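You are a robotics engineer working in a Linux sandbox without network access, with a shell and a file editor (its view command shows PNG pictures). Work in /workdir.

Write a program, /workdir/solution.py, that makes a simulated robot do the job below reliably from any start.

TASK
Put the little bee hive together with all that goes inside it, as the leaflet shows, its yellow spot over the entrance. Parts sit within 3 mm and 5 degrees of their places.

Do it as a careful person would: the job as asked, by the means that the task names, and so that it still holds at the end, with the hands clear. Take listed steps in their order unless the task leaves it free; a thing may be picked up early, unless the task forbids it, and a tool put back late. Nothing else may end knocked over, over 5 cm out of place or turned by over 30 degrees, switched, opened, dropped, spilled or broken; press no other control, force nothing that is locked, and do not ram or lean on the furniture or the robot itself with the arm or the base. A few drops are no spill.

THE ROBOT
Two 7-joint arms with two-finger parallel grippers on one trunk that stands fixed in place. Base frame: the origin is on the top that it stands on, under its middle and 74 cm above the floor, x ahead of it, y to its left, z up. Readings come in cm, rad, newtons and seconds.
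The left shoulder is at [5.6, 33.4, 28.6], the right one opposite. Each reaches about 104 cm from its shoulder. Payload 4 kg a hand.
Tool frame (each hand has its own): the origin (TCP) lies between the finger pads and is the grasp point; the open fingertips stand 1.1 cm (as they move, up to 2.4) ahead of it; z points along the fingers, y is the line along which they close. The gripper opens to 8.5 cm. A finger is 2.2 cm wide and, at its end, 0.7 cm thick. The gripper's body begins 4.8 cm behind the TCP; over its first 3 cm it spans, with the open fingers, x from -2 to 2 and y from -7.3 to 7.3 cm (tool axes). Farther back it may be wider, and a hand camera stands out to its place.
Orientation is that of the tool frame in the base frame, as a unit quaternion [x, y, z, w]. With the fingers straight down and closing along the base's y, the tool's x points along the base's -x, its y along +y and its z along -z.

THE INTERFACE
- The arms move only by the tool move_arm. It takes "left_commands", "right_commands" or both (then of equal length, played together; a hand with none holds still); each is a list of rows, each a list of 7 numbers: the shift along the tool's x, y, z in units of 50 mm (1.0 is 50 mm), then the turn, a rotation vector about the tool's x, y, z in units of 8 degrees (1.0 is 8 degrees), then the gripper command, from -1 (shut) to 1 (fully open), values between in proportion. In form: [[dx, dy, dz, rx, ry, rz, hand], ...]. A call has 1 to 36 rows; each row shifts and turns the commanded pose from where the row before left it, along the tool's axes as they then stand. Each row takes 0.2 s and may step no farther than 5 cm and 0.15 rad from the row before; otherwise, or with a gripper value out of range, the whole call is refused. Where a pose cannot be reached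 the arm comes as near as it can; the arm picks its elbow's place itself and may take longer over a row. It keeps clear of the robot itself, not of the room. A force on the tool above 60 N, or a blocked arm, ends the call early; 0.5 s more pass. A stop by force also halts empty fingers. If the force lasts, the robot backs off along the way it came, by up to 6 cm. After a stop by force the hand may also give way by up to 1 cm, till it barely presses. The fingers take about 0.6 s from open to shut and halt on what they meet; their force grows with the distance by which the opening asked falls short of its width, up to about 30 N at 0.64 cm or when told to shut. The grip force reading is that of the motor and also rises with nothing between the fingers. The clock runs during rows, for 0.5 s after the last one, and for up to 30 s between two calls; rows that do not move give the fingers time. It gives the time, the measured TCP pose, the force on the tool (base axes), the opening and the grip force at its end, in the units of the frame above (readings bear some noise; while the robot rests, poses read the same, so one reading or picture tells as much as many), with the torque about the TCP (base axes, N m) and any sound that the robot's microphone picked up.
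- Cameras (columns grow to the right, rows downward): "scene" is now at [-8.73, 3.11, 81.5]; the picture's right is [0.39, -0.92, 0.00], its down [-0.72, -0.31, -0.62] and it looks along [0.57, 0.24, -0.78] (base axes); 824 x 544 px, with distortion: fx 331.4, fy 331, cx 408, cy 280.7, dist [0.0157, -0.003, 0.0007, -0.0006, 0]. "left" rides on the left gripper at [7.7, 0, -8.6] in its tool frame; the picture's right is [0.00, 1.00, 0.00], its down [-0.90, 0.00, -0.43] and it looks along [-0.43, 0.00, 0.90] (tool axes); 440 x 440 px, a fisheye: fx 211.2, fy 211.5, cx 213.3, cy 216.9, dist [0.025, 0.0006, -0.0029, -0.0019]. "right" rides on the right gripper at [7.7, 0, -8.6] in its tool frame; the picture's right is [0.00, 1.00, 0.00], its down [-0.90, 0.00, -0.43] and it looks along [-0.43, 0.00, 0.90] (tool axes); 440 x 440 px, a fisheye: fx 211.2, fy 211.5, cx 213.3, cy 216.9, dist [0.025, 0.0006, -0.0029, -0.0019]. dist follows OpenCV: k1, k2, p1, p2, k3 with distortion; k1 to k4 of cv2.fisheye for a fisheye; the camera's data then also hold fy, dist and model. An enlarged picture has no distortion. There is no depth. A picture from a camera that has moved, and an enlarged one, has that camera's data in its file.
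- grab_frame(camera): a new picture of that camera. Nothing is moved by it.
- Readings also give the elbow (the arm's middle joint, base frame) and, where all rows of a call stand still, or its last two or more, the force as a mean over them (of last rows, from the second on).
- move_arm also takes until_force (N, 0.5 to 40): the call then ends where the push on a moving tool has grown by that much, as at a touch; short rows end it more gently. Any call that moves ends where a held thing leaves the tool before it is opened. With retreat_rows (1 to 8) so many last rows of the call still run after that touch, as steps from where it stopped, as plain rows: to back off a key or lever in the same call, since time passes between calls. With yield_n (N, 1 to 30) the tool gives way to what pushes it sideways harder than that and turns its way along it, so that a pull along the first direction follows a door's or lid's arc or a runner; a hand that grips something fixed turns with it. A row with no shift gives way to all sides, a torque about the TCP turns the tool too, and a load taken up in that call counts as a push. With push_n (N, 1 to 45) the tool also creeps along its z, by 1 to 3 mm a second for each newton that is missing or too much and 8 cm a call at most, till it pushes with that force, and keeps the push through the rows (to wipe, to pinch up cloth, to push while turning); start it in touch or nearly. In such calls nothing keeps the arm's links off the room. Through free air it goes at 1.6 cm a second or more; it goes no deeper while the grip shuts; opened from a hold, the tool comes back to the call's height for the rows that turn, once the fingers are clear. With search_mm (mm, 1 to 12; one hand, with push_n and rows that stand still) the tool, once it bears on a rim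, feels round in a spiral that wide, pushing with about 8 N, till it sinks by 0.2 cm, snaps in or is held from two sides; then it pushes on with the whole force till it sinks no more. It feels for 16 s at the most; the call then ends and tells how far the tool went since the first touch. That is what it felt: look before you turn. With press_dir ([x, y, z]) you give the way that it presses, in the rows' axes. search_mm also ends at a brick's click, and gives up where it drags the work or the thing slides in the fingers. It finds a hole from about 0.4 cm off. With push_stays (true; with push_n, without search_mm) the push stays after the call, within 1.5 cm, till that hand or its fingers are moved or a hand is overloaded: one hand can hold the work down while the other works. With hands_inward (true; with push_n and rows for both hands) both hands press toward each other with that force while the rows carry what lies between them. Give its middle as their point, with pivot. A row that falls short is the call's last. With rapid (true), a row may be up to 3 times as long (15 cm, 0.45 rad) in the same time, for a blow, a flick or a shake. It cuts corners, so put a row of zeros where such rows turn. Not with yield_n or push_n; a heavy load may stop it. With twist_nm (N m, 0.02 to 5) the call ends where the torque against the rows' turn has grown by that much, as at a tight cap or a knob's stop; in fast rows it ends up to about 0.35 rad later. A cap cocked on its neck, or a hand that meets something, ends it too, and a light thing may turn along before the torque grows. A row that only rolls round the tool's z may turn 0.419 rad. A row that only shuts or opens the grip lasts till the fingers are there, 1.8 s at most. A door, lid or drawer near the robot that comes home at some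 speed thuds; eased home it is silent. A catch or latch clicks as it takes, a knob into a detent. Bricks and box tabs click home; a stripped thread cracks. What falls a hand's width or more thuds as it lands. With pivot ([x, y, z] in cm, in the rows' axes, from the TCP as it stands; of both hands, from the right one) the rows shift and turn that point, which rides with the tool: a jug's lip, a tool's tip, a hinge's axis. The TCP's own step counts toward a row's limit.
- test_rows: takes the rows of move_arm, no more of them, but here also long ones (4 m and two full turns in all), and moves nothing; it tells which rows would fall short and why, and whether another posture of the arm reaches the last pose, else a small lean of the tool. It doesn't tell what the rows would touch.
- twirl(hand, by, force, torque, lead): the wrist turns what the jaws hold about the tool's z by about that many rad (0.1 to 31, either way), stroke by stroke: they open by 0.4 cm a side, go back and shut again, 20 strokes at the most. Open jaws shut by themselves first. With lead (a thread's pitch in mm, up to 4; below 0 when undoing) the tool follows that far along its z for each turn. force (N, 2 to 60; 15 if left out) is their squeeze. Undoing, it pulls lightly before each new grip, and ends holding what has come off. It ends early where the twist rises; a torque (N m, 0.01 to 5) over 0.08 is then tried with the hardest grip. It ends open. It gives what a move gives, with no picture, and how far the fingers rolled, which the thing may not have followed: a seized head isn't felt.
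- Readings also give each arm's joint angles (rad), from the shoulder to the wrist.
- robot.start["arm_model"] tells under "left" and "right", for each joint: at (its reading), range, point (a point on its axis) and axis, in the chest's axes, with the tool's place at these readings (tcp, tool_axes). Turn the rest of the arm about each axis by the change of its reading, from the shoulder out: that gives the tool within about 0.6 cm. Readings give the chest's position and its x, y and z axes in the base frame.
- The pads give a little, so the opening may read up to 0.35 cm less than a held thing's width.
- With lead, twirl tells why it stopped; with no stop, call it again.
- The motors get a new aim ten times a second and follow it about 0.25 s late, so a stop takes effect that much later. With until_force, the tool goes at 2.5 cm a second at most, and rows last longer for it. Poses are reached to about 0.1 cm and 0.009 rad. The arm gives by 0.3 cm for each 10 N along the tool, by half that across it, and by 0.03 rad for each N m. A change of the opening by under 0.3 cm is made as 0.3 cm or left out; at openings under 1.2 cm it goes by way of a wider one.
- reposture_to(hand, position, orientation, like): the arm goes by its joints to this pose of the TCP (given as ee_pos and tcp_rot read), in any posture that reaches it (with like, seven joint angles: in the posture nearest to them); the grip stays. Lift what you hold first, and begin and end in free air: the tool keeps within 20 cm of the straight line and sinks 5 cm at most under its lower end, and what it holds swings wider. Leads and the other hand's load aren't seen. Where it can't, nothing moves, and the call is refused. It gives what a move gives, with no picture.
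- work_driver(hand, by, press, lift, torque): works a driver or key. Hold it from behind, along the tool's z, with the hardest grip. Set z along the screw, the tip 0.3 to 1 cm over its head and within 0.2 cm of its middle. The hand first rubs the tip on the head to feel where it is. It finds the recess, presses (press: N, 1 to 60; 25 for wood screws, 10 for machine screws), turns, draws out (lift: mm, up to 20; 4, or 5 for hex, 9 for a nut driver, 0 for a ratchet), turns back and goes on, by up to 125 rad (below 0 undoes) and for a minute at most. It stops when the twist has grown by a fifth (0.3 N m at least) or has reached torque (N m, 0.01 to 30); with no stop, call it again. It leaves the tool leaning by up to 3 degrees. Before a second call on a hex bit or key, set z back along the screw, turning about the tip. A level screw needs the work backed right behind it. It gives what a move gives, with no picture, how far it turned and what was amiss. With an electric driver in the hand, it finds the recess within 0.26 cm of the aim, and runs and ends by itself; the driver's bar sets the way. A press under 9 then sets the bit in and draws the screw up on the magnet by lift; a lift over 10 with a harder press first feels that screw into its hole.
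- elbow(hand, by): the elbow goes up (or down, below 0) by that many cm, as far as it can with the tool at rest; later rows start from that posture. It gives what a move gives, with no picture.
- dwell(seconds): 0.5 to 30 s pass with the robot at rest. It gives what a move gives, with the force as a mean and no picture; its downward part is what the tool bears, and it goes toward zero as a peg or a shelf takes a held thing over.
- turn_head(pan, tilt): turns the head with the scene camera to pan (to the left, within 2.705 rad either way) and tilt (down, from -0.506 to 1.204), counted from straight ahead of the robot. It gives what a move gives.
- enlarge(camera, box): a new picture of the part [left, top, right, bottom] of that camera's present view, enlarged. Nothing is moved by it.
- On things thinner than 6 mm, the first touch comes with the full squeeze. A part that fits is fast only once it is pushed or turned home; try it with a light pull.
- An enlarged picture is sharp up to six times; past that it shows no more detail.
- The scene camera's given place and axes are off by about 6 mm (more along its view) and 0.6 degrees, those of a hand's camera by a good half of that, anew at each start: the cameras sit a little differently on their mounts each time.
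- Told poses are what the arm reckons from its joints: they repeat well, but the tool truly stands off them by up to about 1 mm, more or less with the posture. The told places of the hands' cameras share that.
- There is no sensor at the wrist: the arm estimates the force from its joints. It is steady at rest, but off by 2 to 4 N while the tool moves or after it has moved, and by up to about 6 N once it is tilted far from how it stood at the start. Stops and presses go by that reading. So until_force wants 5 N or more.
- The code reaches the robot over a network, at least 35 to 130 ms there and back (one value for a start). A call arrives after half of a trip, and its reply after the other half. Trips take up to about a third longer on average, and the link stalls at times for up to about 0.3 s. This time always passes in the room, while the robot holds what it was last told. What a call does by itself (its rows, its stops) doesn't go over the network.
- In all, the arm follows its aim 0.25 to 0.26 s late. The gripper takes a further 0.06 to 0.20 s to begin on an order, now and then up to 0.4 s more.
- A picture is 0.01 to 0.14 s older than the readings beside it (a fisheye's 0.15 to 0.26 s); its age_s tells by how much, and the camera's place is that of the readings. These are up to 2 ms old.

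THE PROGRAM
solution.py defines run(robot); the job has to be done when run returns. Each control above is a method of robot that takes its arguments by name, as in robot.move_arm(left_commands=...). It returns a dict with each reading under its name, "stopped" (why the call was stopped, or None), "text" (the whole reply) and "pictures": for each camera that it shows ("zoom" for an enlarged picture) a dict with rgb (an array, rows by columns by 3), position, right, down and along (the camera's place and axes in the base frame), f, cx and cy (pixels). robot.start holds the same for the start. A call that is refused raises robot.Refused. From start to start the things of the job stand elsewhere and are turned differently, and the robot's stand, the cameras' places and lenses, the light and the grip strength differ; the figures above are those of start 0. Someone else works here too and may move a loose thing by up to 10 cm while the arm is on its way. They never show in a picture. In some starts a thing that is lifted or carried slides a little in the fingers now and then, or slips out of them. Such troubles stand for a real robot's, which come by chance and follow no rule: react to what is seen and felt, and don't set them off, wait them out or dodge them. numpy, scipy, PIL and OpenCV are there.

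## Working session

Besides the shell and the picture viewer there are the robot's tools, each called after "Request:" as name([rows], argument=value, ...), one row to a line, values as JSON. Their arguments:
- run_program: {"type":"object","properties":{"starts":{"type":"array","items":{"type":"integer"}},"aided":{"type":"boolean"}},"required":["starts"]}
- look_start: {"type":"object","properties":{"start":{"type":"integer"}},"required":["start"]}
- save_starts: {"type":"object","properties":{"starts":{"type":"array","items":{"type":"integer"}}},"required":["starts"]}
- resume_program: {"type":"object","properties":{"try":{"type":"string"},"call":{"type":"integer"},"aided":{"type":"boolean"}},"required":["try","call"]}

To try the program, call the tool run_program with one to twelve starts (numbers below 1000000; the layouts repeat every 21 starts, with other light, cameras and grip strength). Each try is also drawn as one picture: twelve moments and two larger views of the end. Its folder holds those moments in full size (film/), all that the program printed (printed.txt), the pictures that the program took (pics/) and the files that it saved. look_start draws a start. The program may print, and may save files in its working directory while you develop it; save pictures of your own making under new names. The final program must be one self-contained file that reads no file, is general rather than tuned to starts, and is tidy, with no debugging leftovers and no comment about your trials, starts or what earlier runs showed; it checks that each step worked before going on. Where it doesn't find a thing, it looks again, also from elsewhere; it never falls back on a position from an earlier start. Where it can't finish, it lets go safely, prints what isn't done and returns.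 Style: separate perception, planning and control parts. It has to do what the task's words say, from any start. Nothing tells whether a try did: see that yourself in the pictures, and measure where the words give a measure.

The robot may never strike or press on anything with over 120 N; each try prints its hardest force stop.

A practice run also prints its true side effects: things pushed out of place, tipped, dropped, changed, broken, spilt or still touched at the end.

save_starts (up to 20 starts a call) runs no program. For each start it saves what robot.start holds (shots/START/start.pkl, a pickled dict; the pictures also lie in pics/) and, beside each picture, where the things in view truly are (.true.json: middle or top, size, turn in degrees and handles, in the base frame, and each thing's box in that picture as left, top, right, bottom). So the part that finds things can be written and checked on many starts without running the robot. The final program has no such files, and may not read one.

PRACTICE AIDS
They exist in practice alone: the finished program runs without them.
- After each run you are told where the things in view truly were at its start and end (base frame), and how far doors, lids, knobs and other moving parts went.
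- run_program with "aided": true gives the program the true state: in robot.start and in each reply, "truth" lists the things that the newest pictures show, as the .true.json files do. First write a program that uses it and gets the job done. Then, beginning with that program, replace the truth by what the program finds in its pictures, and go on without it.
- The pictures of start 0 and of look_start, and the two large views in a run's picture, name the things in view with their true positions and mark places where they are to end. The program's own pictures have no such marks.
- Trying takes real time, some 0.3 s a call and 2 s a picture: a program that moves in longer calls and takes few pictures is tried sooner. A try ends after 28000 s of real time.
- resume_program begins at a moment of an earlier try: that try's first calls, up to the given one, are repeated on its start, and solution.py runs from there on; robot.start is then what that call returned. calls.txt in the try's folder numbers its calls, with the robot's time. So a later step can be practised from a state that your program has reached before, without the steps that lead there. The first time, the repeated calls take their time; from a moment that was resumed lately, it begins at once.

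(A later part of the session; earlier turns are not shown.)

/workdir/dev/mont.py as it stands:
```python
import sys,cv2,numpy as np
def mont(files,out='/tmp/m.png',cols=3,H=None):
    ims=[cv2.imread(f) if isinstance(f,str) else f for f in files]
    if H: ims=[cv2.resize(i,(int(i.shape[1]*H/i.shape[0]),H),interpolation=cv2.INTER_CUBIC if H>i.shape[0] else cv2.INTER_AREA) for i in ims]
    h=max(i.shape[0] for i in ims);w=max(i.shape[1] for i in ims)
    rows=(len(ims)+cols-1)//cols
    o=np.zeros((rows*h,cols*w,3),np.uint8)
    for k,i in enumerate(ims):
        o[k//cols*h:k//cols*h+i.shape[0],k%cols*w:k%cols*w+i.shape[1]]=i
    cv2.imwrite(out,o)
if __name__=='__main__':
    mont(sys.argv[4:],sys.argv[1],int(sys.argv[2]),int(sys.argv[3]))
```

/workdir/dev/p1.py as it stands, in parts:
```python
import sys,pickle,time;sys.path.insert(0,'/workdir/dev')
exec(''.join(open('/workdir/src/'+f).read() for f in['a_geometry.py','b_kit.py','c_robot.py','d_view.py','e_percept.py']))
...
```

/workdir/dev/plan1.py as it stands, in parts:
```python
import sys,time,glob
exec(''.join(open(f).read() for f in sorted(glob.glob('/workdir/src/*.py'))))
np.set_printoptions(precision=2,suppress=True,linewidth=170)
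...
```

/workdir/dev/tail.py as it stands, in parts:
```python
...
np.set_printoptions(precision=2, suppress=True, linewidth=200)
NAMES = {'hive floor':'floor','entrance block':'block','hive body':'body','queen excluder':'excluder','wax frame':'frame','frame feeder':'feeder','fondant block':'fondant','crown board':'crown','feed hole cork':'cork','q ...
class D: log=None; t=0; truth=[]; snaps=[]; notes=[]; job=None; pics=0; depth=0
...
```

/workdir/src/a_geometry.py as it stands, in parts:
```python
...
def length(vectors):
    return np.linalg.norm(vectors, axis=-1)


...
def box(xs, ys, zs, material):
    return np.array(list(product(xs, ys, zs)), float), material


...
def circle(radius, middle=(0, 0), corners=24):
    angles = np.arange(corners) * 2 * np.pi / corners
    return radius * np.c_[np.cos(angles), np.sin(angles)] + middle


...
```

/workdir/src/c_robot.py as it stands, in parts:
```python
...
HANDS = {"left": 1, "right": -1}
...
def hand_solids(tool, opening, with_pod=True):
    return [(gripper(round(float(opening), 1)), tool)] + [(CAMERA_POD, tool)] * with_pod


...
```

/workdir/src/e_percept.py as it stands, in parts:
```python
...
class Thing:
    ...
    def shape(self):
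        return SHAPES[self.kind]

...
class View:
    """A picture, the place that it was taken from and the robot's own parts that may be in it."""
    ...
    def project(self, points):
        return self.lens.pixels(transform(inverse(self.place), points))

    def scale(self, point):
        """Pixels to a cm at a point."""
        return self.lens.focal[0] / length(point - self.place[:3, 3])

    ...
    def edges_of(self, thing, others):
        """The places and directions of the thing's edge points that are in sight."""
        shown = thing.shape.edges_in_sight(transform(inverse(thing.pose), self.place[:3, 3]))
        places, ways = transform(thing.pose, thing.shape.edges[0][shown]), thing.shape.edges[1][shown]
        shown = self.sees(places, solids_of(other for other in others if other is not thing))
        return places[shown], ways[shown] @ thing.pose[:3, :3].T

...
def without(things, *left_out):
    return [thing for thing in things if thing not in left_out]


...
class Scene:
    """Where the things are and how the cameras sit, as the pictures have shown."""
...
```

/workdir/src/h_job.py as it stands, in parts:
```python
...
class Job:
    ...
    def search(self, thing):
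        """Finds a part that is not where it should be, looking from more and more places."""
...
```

```bash
cd /workdir; for s in 0 1 2 3; do echo S$s; grep -E "False|!!" runs/012_start$s/log.txt | grep -v "feel\|Setback" | cut -c1-220 | awk '!(NR>14)'; done
```

```text
S0
 570.7   #66 measure False fondant [57.   19.12 18.7 ] [ -0.5  -0.5 179.7] moved [-0.    0.    0.07] ev 0.45 [0.34, 0.45, 0.48] hive 0.57 true [57.1, 19.1, 18.5] y90.0 t1 err [-0.1   0.02  0.2 ] cpu 1.7
 607.1   #70 confirm False fondant [72.81  0.4   4.48] [ -1.2   0.7 179.1] moved [0. 0. 0.] ev 0.39 [0.39]  true [72.9, 0.5, 4.3] y89.0 t0 err [-0.09 -0.1   0.18] cpu 0.2
 633.0 !! heard: thud
 653.1   #76 confirm False fondant [72.73  0.35  6.11] [  2.6   0.2 178.7] moved [0. 0. 0.] ev 0.30 [0.22, 0.59, 0.12]  true [72.6, 0.4, 4.3] y89.0 t0 err [ 0.13 -0.05  1.81] cpu 0.8
 724.4   #87 measure False fondant [56.92 19.14 12.82] [  4.4   0.3 179.7] moved [-0.11  0.02 -0.12] ev 0.40 [0.43, 0.42, 0.31] hive 0.56 true [57.1, 19.1, 12.7] y89.0 t1 err [-0.18  0.04  0.12] cpu 1.8
 795.5   #94 measure False fondant [57.03 19.21 13.11] [  -0.8   -0.1 -179.9] moved [0.03 0.03 0.13] ev 0.31 [0.35, 0.27, 0.28] hive 0.56 true [57.1, 19.2, 12.8] y90.0 t1 err [-0.07  0.01  0.31] cpu 1.7
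 863.0   #101 measure False fondant [56.94 19.18 13.13] [  0.6  -0.3 179.9] moved [-0.02  0.06  0.1 ] ev 0.36 [0.41, 0.39, 0.27] hive 0.56 true [57.0, 19.1, 12.8] y90.0 t1 err [-0.06  0.08  0.33] cpu 1.5
 883.2 !! Impasse build_in the fondant could not be brought to its seat
S1
 174.7 !! #15 trace_hive False [ 0.  0. -0.]
 174.7   #16 measure False body [56.88 12.95  8.57] [ 0.1 -0.1 -0.5] moved [0. 0. 0.] ev 0.64 [0.61, 0.69, 0.58] hive 0.38 true [57.0, 12.9, 8.5] y90.0 t0 err [-0.12  0.05  0.07] cpu 2.8
 235.6 !! #23 trace_hive False [ 0.  0. -0.]
 235.6   #24 measure False body [56.99 12.92  8.58] [-0.1 -0.1 -0.6] moved [0. 0. 0.] ev 0.68 [0.78, 0.68, 0.58] hive 0.43 true [57.1, 12.9, 8.5] y90.0 t0 err [-0.11  0.02  0.08] cpu 2.8
 319.4   #36 confirm False excluder [70.43 -6.07  6.95] [ 0.  -0.  -0.3] moved [0. 0. 0.] ev 0.40 [0.8, 0.31, 0.7]  true [71.5, -6.0, 7.0] y90.0 t0 err [-1.07 -0.07 -0.05] cpu 0.9
 461.8 !! Impasse build_in the excluder could not be brought to its seat
S2
 775.8  picked False 4.39 0.1
 834.3   #113 measure False cork [52.08 22.75 15.64] [-0.1 -0.2  0.3] moved [-0.01 -0.03  0.07] ev 0.85 [0.88, 0.8, 0.83] hive 0.77 true [52.1, 22.9, 15.7] y90.0 t0 err [-0.02 -0.15 -0.06] cpu 2.0
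 858.4  picked False 5.2 0.1
 858.4  picked False 5.2 0.1
 858.4  picked False 5.2 0.1
 858.4  picked False 5.2 0.1
 858.4  picked False 5.2 0.1
 858.4 !! Impasse build_in the cork could not be brought to its seat
S3
 202.5   #20 confirm False excluder [65.2  -1.12  6.95] [-0.  -0.   0.1] moved [0. 0. 0.] ev 0.34 [0.58, 0.26, 0.67]  true [66.5, -1.0, 7.0] y90.0 t0 err [-1.3  -0.12 -0.05] cpu 1.0
 202.5   #21 trace False excluder [65.2  -1.12  6.95] [-0.  -0.   0.1] moved [0. 0. 0.] ev 0.34 [0.57, 0.26, 0.66]  true [66.5, -1.0, 7.0] y90.0 t0 err [-1.3  -0.12 -0.05] cpu 2.3
 202.5   #22 trace False excluder [65.2  -1.12  6.95] [-0.  -0.   0.1] moved [0. 0. 0.] ev 0.35 [0.6, 0.24, 0.71]  true [66.5, -1.0, 7.0] y90.0 t0 err [-1.3  -0.12 -0.05] cpu 3.1
 404.4 !! heard: thud
 411.2   #48 confirm False frame [57.27  3.38 21.97] [-0.1 -0.   0.3] moved [0. 0. 0.] ev 0.13 [0.05, 0.09, 0.28]  true [50.3, -1.1, 6.2] y90.0 t84 err [ 6.97  4.48 15.77] cpu 1.0
 456.3 !! lower failed frame [-0.15 -0.03  9.3 ] tilt 2.6 turn 0.9
 476.9 !! lower failed frame [-0.07  0.05  9.27] tilt 0.9 turn 0.0
 528.6 !! unseated frame [-0.14 -0.03  0.39] tilt 1.3 turn 0.4
 539.9   #65 trace False plug [69.58 21.98  3.  ] [ -0.    0.  107.8] moved [0. 0. 0.] ev 0.17 [0.0, 0.0, 0.17]  true [69.5, 22.0, 3.0] y90.0 t0 err [ 0.08 -0.02  0.  ] cpu 1.3
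 579.5   #74 trace False fondant [36.31 15.2   4.3 ] [  0.    0.  -94.6] moved [0. 0. 0.] ev 0.34 [0.0, 0.32, 0.39]  true [68.0, 5.5, 4.3] y90.0 t0 err [-31.69   9.7    0.  ] cpu 1.7
 579.5   #75 trace False plug [69.58 21.98  3.  ] [ -0.    0.  107.8] moved [0. 0. 0.] ev 0.23 [0.0, 0.0, 0.23]  true [69.5, 22.0, 3.0] y90.0 t0 err [ 0.08 -0.02  0.  ] cpu 1.7
 643.2   #88 trace False fondant [36.31 15.2   4.3 ] [  0.    0.  -94.6] moved [0. 0. 0.] ev 0.35 [0.0, 0.33, 0.43]  true [68.0, 5.5, 4.3] y90.0 t0 err [-31.69   9.7    0.  ] cpu 1.6
 655.0   #90 confirm False frame [50.8 13.5 10.1] [ 1.3  1.2 -3.3] moved [0. 0. 0.] ev 0.59 [0.59]  true [50.9, 13.6, 9.0] y87.0 t88 err [-0.1 -0.1  1.1] cpu 0.2
 662.9 !! Impasse build_in the frame could not be brought to its seat
```

```bash
cd /workdir; sed -n '/ 39[0-9]\.[0-9] /,/ 456\.3/p' runs/012_start3/log.txt | cut -c1-220 | head -50; echo; sed -n '/ 607\.1/,/ 653\.1/p' runs/012_start0/log.txt | cut -c1-220; echo; for s in 0 1 2 3; do echo S$s; grep -E "measure (True|False)" runs/012_start$s/log.txt | python3 -c "
import sys,re
for l in sys.stdin:
    m=re.search(r'moved \[(.*?)\]',l);v=list(map(float,m.group(1).split()))
    if max(map(abs,v))>.22: print('  ',l.split()[0],l.split()[4],v,end=';')
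print()"; done
```

```text
 392.6    feel True [-0.01 -0.06 -0.01] F [-0.2 -1.3  3. ]
 397.2    settle [-0.02 -0.08 -0.02] 0.003
 397.2   #47 confirm True frame [ 66.59 -16.16   5.95] [-0.  0. -0.] moved [-0.   -0.01  0.  ] ev 0.86 [0.86]  true [66.5, -16.0, 6.0] y90.0 t0 err [ 0.09 -0.16 -0.05] cpu 0.2
 398.7  picked True 1.4 41.0
 398.7  > put
 400.2  > carry
 404.4    stop: stopped in row 18 (right hand): the held thing left the tool; the commanded pose is now th [[-1.3, -2.1, 2.0]]
 404.4 !! heard: thud
 404.4 !! Setback go the part slipped out
 404.4  > free_hand
 408.4  > search
 411.2   #48 confirm False frame [57.27  3.38 21.97] [-0.1 -0.   0.3] moved [0. 0. 0.] ev 0.13 [0.05, 0.09, 0.28]  true [50.3, -1.1, 6.2] y90.0 t84 err [ 6.97  4.48 15.77] cpu 1.0
 411.2   #49 trace True frame [50.49 -1.19  5.95] [-0.   0.   0.4] moved [ -6.77  -4.57 -16.02] ev 0.68 [0.7, 0.42, 0.83]  true [50.3, -1.1, 6.2] y90.0 t84 err [ 0.19 -0.09 -0.25] cpu 1.8
 411.2  plan right [ 0. -8.  0.] [ 0. -8.  0.] d 1.7 open 3.4
 417.8   #50 confirm True frame [50.21 -1.18  5.95] [-0.  0. -0.] moved [-0.29  0.02 -0.  ] ev 0.81 [0.74, 0.83]  true [50.3, -1.1, 6.2] y90.0 t84 err [-0.09 -0.08 -0.25] cpu 0.7
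 417.8   #51 refresh cpu 0.1 [0.78 0.86 0.64 0.83 0.92 0.34 0.85 0.81 0.8  0.7  0.41 0.89 0.82 0.78 0.83]
 423.2    feel True [ 0.01 -0.04  0.02] F [ 0.  -1.5  2.3]
 427.8    settle [ 0.02 -0.03  0.05] 0.004
 427.8   #52 confirm True frame [50.14 -1.14  5.95] [-0.   0.   0.2] moved [-0.06  0.03 -0.  ] ev 0.81 [0.81]  true [50.3, -1.1, 6.2] y90.0 t84 err [-0.16 -0.04 -0.25] cpu 0.3
 429.2  picked True 1.4 41.1
 429.2  > put
 430.8  > carry
 435.0   #53 measure True frame [52.42 13.9  21.11] [ 1.   6.8 -0.2] moved [0.42 0.04 0.01] ev 0.61 [0.67, 0.55, 0.71] hive 0.74 true [52.1, 13.9, 21.3] y90.0 t84 err [ 0.32  0.   -0.19] cpu 1.7
 435.0    held miss [ 0.36  0.06 11.76] tilt 6.9 turn 0.3 true [ 0.09  0.   11.95]
 439.6    feel True [-0.01  0.03 -0.06] F [-0.8 -1.4  1.3]
 444.1    settle [-0.02  0.02 -0.07] 0.006
 444.1   #54 measure True frame [52.01 13.84 19.22] [ 0.2 -0.1  0.2] moved [ 0.   -0.04 -0.05] ev 0.62 [0.54, 0.58, 0.73] hive 0.73 true [51.7, 13.9, 19.4] y90.0 t91 err [ 0.31 -0.06 -0.18] cpu 1.7
 444.1    held miss [-0.03  0.01  9.87] tilt 0.3 turn 0.0 true [-0.31  0.   10.05]
 447.2    settle [-0.01 -0.05  0.03] 0.004
 447.2  align True h 10.00
 449.4    feel True [ 0.03 -0.01  0.26] F [-0.6 -1.4  6. ]
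 451.2    stop: stopped in row 6 (right hand): the force on the tool changed by as much as was asked; the  [[-1.5, -0.6, 1.7]]
 452.9    stop: stopped in row 6 (right hand): the force on the tool changed by as much as was asked; the  [[-0.7, -0.6, 1.2]]
 454.6    stop: stopped in row 5 (right hand): the force on the tool changed by as much as was asked; the  [[-1.3, -1.7, 2.7]]
 456.3    stop: stopped in row 6 (right hand): the force on the tool changed by as much as was asked; the  [[-1.4, -1.0, 2.7]]

 607.1    settle [-0.    0.05  0.02] 0.003
 607.1   #70 confirm False fondant [72.81  0.4   4.48] [ -1.2   0.7 179.1] moved [0. 0. 0.] ev 0.39 [0.39]  true [72.9, 0.5, 4.3] y89.0 t0 err [-0.09 -0.1   0.18] cpu 0.2
 607.1 !! Setback pick the part is not between the fingers
 607.1  > free_hand
 611.5  > search
 614.0   #71 confirm True fondant [72.86  0.45  4.39] [ -2.5   0.2 179.1] moved [ 0.05  0.05 -0.09] ev 0.76 [0.87, 0.76, 0.72]  true [72.9, 0.5, 4.3] y89.0 t0 err [-0.04 -0.05  0.09] cpu 0.9
 614.0  plan right [ -0. -25.  -1.] [ -0. -23.  -0.] d 1.9 open 5.2
 618.0   #72 confirm True fondant [72.83  0.41  4.47] [ -1.2   0.7 179.2] moved [-0.03 -0.04  0.08] ev 0.64 [0.69, 0.71, 0.55]  true [72.9, 0.5, 4.3] y89.0 t0 err [-0.07 -0.09  0.17] cpu 0.9
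 618.0   #73 refresh cpu 0.1 [0.75 0.69 0.56 0.82 0.73 0.64 0.73 0.68 0.75 0.78 0.6  0.93 0.05 0.59 0.95]
 624.0    feel True [ 0.02 -0.07 -0.01] F [ 0.2 -2.   0.6]
 625.2    settle [-0.    0.03 -0.03] 0.004
 625.2   #74 confirm True fondant [72.8   0.38  4.56] [ -0.2   0.7 179.1] moved [-0.03 -0.03  0.08] ev 0.53 [0.53]  true [72.9, 0.5, 4.3] y89.0 t0 err [-0.1  -0.12  0.26] cpu 0.2
 629.4  picked True 3.04 8.9
 629.4  > put
 631.0  > carry
 633.0    stop: stopped in row 8 (right hand): the held thing left the tool; the commanded pose is now the [[0.2, -2.0, -0.4]]
 633.0 !! heard: thud
 633.0 !! Setback go stopped in row 8 (right hand): the held thing left the tool; the commanded pose is now the measured one
 633.0  > free_hand
 633.0  > put_back
 633.0  > carry
 638.4    stop: stopped in row 10 (right hand): the force on the tool changed by as much as was asked; the [[1.0, -2.0, 1.1]]
 639.7    stop: stopped in row 4 (right hand): the force on the tool changed by as much as was asked; the  [[-0.3, -1.9, 1.8]]
 641.1    stop: stopped in row 4 (right hand): the force on the tool changed by as much as was asked; the  [[-1.5, -1.3, 2.6]]
 642.4    stop: stopped in row 4 (right hand): the force on the tool changed by as much as was asked; the  [[0.7, -1.7, 3.2]]
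 642.4    feel False [-0.01  0.05  1.95] F [ 0.7 -1.7  3.2]
 642.4  > let_go
 646.2  > search
 649.2   #75 confirm True fondant [72.73  0.35  6.11] [  2.6   0.2 178.7] moved [-0.04 -0.08  0.11] ev 0.59 [0.73, 0.51, 0.6]  true [72.6, 0.4, 4.3] y89.0 t0 err [ 0.13 -0.05  1.81] cpu 0.8
 649.2  plan right [ -1. -30.  -1.] [ -0. -32.  -0.] d 1.9 open 5.2
 653.1   #76 confirm False fondant [72.73  0.35  6.11] [  2.6   0.2 178.7] moved [0. 0. 0.] ev 0.30 [0.22, 0.59, 0.12]  true [72.6, 0.4, 4.3] y89.0 t0 err [ 0.13 -0.05  1.81] cpu 0.8

S0
   170.9 body [0.02, 0.02, -0.42];   228.7 excluder [0.0, 0.1, -0.59];   281.5 frame [0.0, -0.01, -0.39];   519.1 feeder [-0.03, 0.02, -0.33];
S1

S2
   725.6 fondant [-0.08, -0.28, 0.02];
S3
   343.6 frame [-0.1, -0.05, -0.34];   435.0 frame [0.42, 0.04, 0.01];   456.3 frame [-0.19, -0.05, 0.57];   503.2 frame [0.3, 0.08, -1.06];   528.6 frame [-0.23, -0.04, 0.39];
```

View /workdir/runs/012_start3/film.png

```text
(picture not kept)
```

```bash
cd /workdir; cat > dev/snap.py <<'E'
import sys,time,glob,pickle,zlib,os
sys.path.insert(0,'/workdir/dev')
exec(''.join(open(f).read() for f in sorted(glob.glob('/workdir/src/*.py'))))
from mont import mont
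np.set_printoptions(precision=2,suppress=True,linewidth=190)
NAMES = {'hive floor':'floor','entrance block':'block','hive body':'body','queen excluder':'excluder','wax frame':'frame','frame feeder':'feeder','fondant block':'fondant','crown board':'crown','feed hole cork':'cork','queen cell plug':'plug','hive roof':'roof'}
class Run:
    def __init__(s,name):
        s.dir='/workdir/runs/'+name;s.snaps=pickle.load(open(s.dir+'/snaps.pkl','rb'));f=s.dir+'/crc.pkl'
        if not os.path.exists(f): pickle.dump({zlib.crc32(np.ascontiguousarray(cv2.imread(p)[...,::-1]).tobytes()):p for p in glob.glob(s.dir+'/pics/*.png')},open(f,'wb'))
        s.crc=pickle.load(open(f,'rb'))
    def load(s,n,after=False):
        d=s.snaps[n];sc=Scene();sc.things=[Thing(k,p.copy()) for k,p in d['after' if after else 'things']];sc.hive=[sc.things[i] for i in d['hive']]
        for c,e in d['mounts'].items(): sc.mounts[c].error=e.copy()
        V=[]
        for m in d['views']:
            pic=dict(m['pic'],rgb=np.ascontiguousarray(cv2.imread(s.crc[m['crc']])[...,::-1]))
            V.append(View(pic,sc.mounts[m['cam']],[x for h in HANDS for x in hand_solids(m['tools'][h],m['widths'][h],h!=m['cam'])],m['limbs']));V[-1].meta=m
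        return sc,V,(sc.things[d['thing']] if d['thing'] is not None else None),d
def truth(d,thing):
    c=[t for t in d['truth'] if NAMES.get(t['name'])==thing.kind]
    return min(c,key=lambda t:length(np.array(t['centre'])-thing.middle)) if c else dict(centre=[np.nan]*3,tilt=0,yaw=0)
def draw(view,things,scenery,scale=1,crop=None):
    im=cv2.resize(view.rgb[...,::-1],None,fx=scale,fy=scale,interpolation=cv2.INTER_CUBIC)
    for k,t in enumerate(things):
        P,_=view.edges_of(t,scenery)
        for u in (view.project(P)+.5)*scale-.5: cv2.circle(im,tuple((u*16).round().astype(int)),12,(255,0,255) if k==0 else (255,255,0),-1,cv2.LINE_AA,4)
    if crop:
        u=view.project(things[0].middle)*scale;r=int(max(view.scale(things[0].middle)*things[0].shape.radius*crop*scale,30))
        im=cv2.getRectSubPix(im,(2*r,2*r),tuple(map(float,u)))
    return im
def show(run,ns,out='/tmp/m.png',crop=1.3,H=400,cols=3):
    R=Run(run);ims=[]
    for n in ns:
        sc,V,t,d=R.load(n,True)
        ims+=[draw(v,[t]+without(sc.hive,t),sc.things,2,crop) for v in V]
    mont(ims,out,cols,H)
if __name__=='__main__': show(sys.argv[1],list(map(int,sys.argv[2:])))
E
ls runs/012_start0/pics | wc -l; python3 dev/snap.py 012_start0 66 94; cp /tmp/m.png /tmp/m1.png; grep -n "excluder" runs/012_start2/log.txt | head -8 | cut -c1-210;  grep -n "excluder" runs/012_start1/log.txt | head -8 | cut -c1-210
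```

```text
454
14:  43.1   excluder [66.65 -1.06  6.95] [ 0.  -0.   0.2] true [66.5, -1.0, 7.0] y90.0 t0 err [ 0.15 -0.06 -0.05]
72: 177.4 ===== excluder
74: 184.4   #17 confirm True excluder [66.63 -1.18  6.95] [-0.  -0.   0.1] moved [-0.02 -0.12 -0.  ] ev 0.85 [0.88, 0.82]  true [66.5, -1.0, 7.0] y90.0 t0 err [ 0.13 -0.18 -0.05] cpu 0.8
78: 191.4   #19 confirm True excluder [65.49 -1.25  6.95] [ 0.  -0.  -0.2] moved [-1.15 -0.08  0.  ] ev 0.80 [0.8]  true [66.5, -1.0, 7.0] y90.0 t0 err [-1.01 -0.25 -0.05] cpu 0.2
82: 197.9   #20 confirm True excluder [66.6  -1.13  6.95] [ 0.  -0.   0.3] moved [ 1.11  0.13 -0.  ] ev 0.70 [0.86, 0.67, 0.87]  true [66.5, -1.0, 7.0] y90.0 t0 err [ 0.1  -0.13 -0.05] cpu 0.9
84: 201.7   #21 confirm True excluder [66.65 -1.18  6.95] [ 0.  -0.  -0.1] moved [ 0.05 -0.06 -0.  ] ev 0.84 [0.86, 0.82]  true [66.5, -1.0, 7.0] y90.0 t0 err [ 0.15 -0.18 -0.05] cpu 0.8
88: 212.4   #23 confirm True excluder [64.99 -1.23  6.95] [ 0. -0.  0.] moved [-1.67 -0.04 -0.  ] ev 0.88 [0.88]  true [66.5, -1.0, 7.0] y90.0 t0 err [-1.51 -0.23 -0.05] cpu 0.2
92: 218.4   #24 confirm True excluder [66.59 -1.11  6.95] [ 0.  -0.   0.3] moved [ 1.61  0.11 -0.  ] ev 0.68 [0.86, 0.67, 0.83]  true [66.5, -1.0, 7.0] y90.0 t0 err [ 0.09 -0.11 -0.05] cpu 0.9
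14:  41.3   excluder [71.41 -6.09  6.95] [ 0.  -0.  -0.3] true [71.5, -6.0, 7.0] y90.0 t0 err [-0.09 -0.09 -0.05]
133: 298.9 ===== excluder
135: 305.9   #33 confirm True excluder [71.53 -6.13  6.95] [ 0.  -0.  -0.4] moved [ 0.12 -0.04 -0.  ] ev 0.81 [0.86, 0.77]  true [71.5, -6.0, 7.0] y90.0 t0 err [ 0.03 -0.13 -0.05] cpu 0.6
139: 313.0   #35 confirm True excluder [70.43 -6.07  6.95] [ 0.  -0.  -0.3] moved [-1.1   0.06 -0.  ] ev 0.86 [0.86]  true [71.5, -6.0, 7.0] y90.0 t0 err [-1.07 -0.07 -0.05] cpu 0.2
143: 319.4   #36 confirm False excluder [70.43 -6.07  6.95] [ 0.  -0.  -0.3] moved [0. 0. 0.] ev 0.40 [0.8, 0.31, 0.7]  true [71.5, -6.0, 7.0] y90.0 t0 err [-1.07 -0.07 -0.05] cpu 0.9
144: 319.4   #37 trace True excluder [71.45 -6.08  6.95] [  0.   -0.  179.7] moved [ 1.02 -0.01  0.  ] ev 0.48 [0.92, 0.4, 0.77]  true [71.5, -6.0, 7.0] y90.0 t0 err [-0.05 -0.08 -0.05] cpu 2.1
146: 325.8   #38 confirm True excluder [71.34 -6.14  6.95] [  0.   -0.  179.6] moved [-0.11 -0.06 -0.  ] ev 0.78 [0.86, 0.73]  true [71.5, -6.0, 7.0] y90.0 t0 err [-0.16 -0.14 -0.05] cpu 0.7
150: 336.4   #40 confirm True excluder [69.78 -6.08  6.95] [  0.   -0.  179.4] moved [-1.56  0.06 -0.  ] ev 0.85 [0.85]  true [71.5, -6.0, 7.0] y90.0 t0 err [-1.72 -0.08 -0.05] cpu 0.2
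```

View /tmp/m1.png

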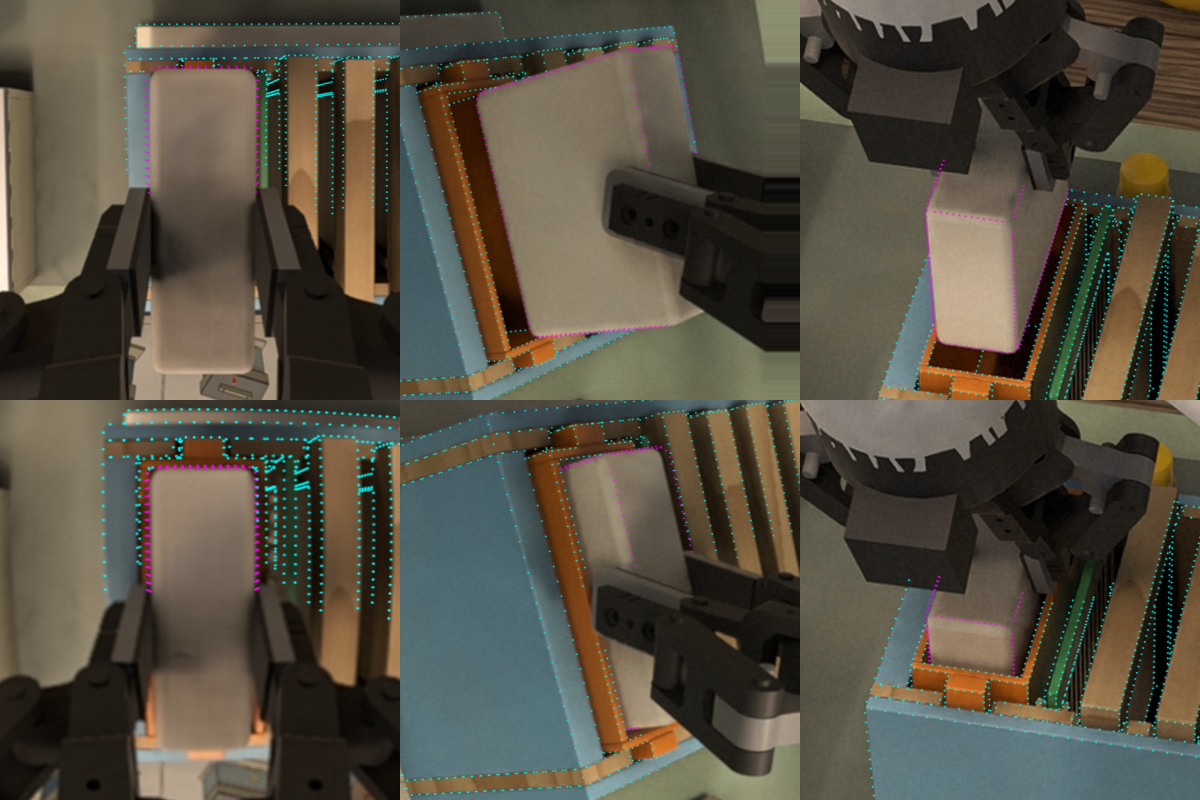

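```bash
cd /workdir; grep -n "refresh\|=====" runs/012_start2/log.txt | tail -22 | cut -c1-60; cat > /tmp/r.py <<'E'
from snap import *
R=Run('012_start2')
n=[i for i,d in enumerate(R.snaps) if d['name']=='refresh'][-3]
sc,V,t,d=R.load(n);v=V[1]
O=np.array([58,18,0.])
def grid(v,z,sc_=3,box=((2,16),(-44,8))):
    im=cv2.resize(v.rgb[...,::-1],None,fx=sc_,fy=sc_,interpolation=cv2.INTER_CUBIC)
    P=np.array([(x,y,z) for x in box[0] for y in box[1]])+O
    u=(v.project(P)+.5)*sc_;lo=np.maximum(u.min(0)-30,0).astype(int);hi=(u.max(0)+30).astype(int)
    return im[lo[1]:hi[1],lo[0]:hi[0]]
a=grid(v,2)
R0=Run('012_start0');sc,V,t,d=R0.load(20,True)
b=cv2.resize(V[1].rgb[...,::-1],None,fx=1.3,fy=1.3)
cv2.imwrite('/tmp/m.png',np.vstack([np.pad(i,((0,0),(0,max(a.shape[1],b.shape[1])-i.shape[1]),(0,0))) for i in(a,b)]))
E
cd dev; PYTHONPATH=. python3 /tmp/r.py
```

```text
172: 369.9   #53 refresh cpu 0.1 [0.64 0.65 0.57 0.7  0.88 0
199: 420.9 ===== frame
202: 427.0   #60 refresh cpu 0.1 [0.61 0.65 0.57 0.7  0.84 0
229: 481.6 ===== frame
232: 487.6   #67 refresh cpu 0.1 [0.66 0.67 0.62 0.72 0.84 0
259: 544.3 ===== frame
262: 550.3   #74 refresh cpu 0.1 [0.68 0.7  0.64 0.73 0.79 0
289: 604.2 ===== feeder
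292: 615.2   #81 refresh cpu 0.1 [0.74 0.87 0.68 0.65 0.85 0
319: 668.0 ===== fondant
322: 673.8   #88 refresh cpu 0.1 [0.7  0.56 0.62 0.47 0.66 0
349: 725.6 ===== crown
352: 733.5   #95 refresh cpu 0.1 [0.76 0.3  0.74 0.76 0.93 0
374: 766.9 ===== cork
378: 775.8   #103 refresh cpu 1.2 [0.68 9.   0.68 0.77 0.89 
382: 779.9   #105 refresh cpu 0.1 [0.68 9.   0.68 0.77 0.9  
392: 801.2   #109 refresh cpu 0.1 [0.68 9.   0.68 0.76 0.9  
420: 858.4   #116 refresh cpu 0.1 [0.75 9.   0.72 0.76 0.89 
424: 858.4   #118 refresh cpu 0.0 [0.76 9.   0.72 0.77 0.89 
428: 858.4   #120 refresh cpu 0.1 [0.76 9.   0.72 0.76 0.9  
432: 858.4   #122 refresh cpu 0.0 [0.76 9.   0.71 0.77 0.89 
436: 858.4   #124 refresh cpu 0.1 [0.76 9.   0.71 0.76 0.9  Traceback (most recent call last):
  File "/tmp/r.py", line 1, in <module>
    from snap import *
  File "/workdir/dev/snap.py", line 3, in <module>
    exec(''.join(open(f).read() for f in sorted(glob.glob('/workdir/src/*.py'))))
    ~~~~^^^^^^^^^^^^^^^^^^^^^^^^^^^^^^^^^^^^^^^^^^^^^^^^^^^^^^^^^^^^^^^^^^^^^^^^^
  File "<string>", line 10, in <module>
ModuleNotFoundError: No module named 'cv2'
```

View /tmp/m.png

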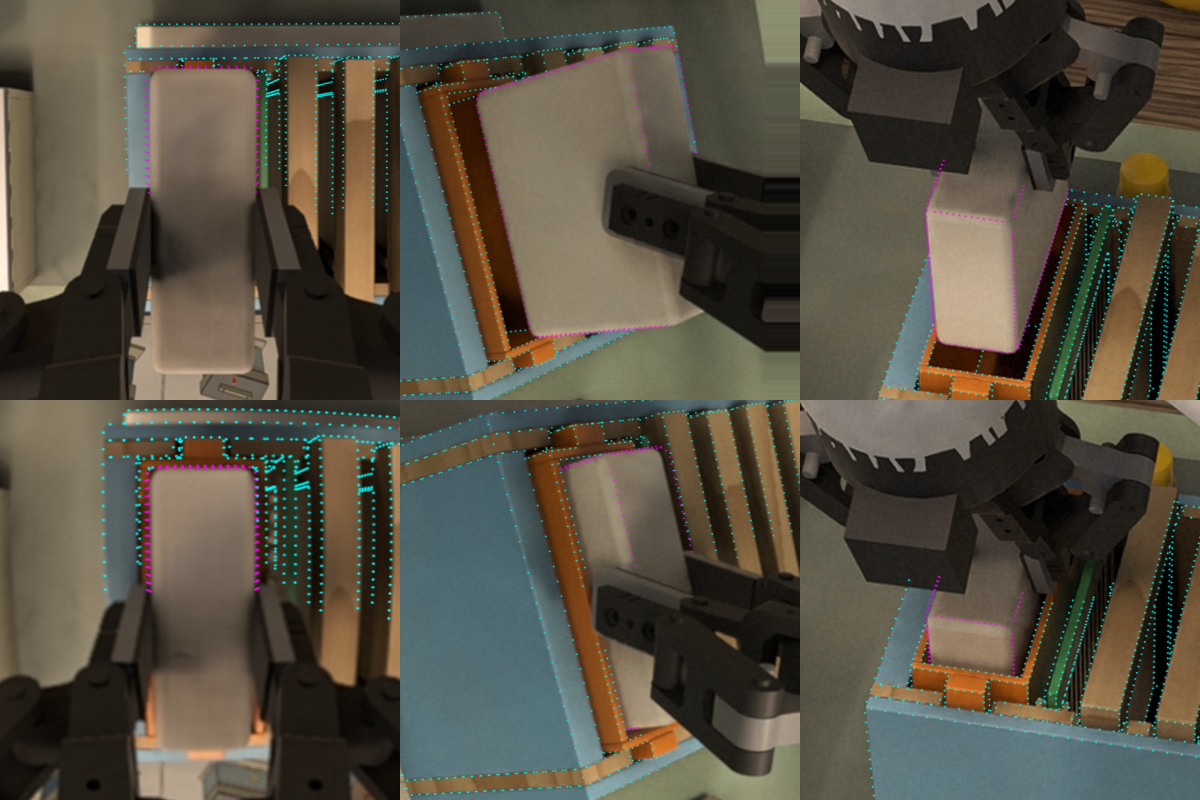

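```bash
cd /workdir/dev; sed -i '1i import sys;sys.path.insert(0,"/workdir/dev")' /tmp/r.py; python3 /tmp/r.py
```

```text
(no output)
```

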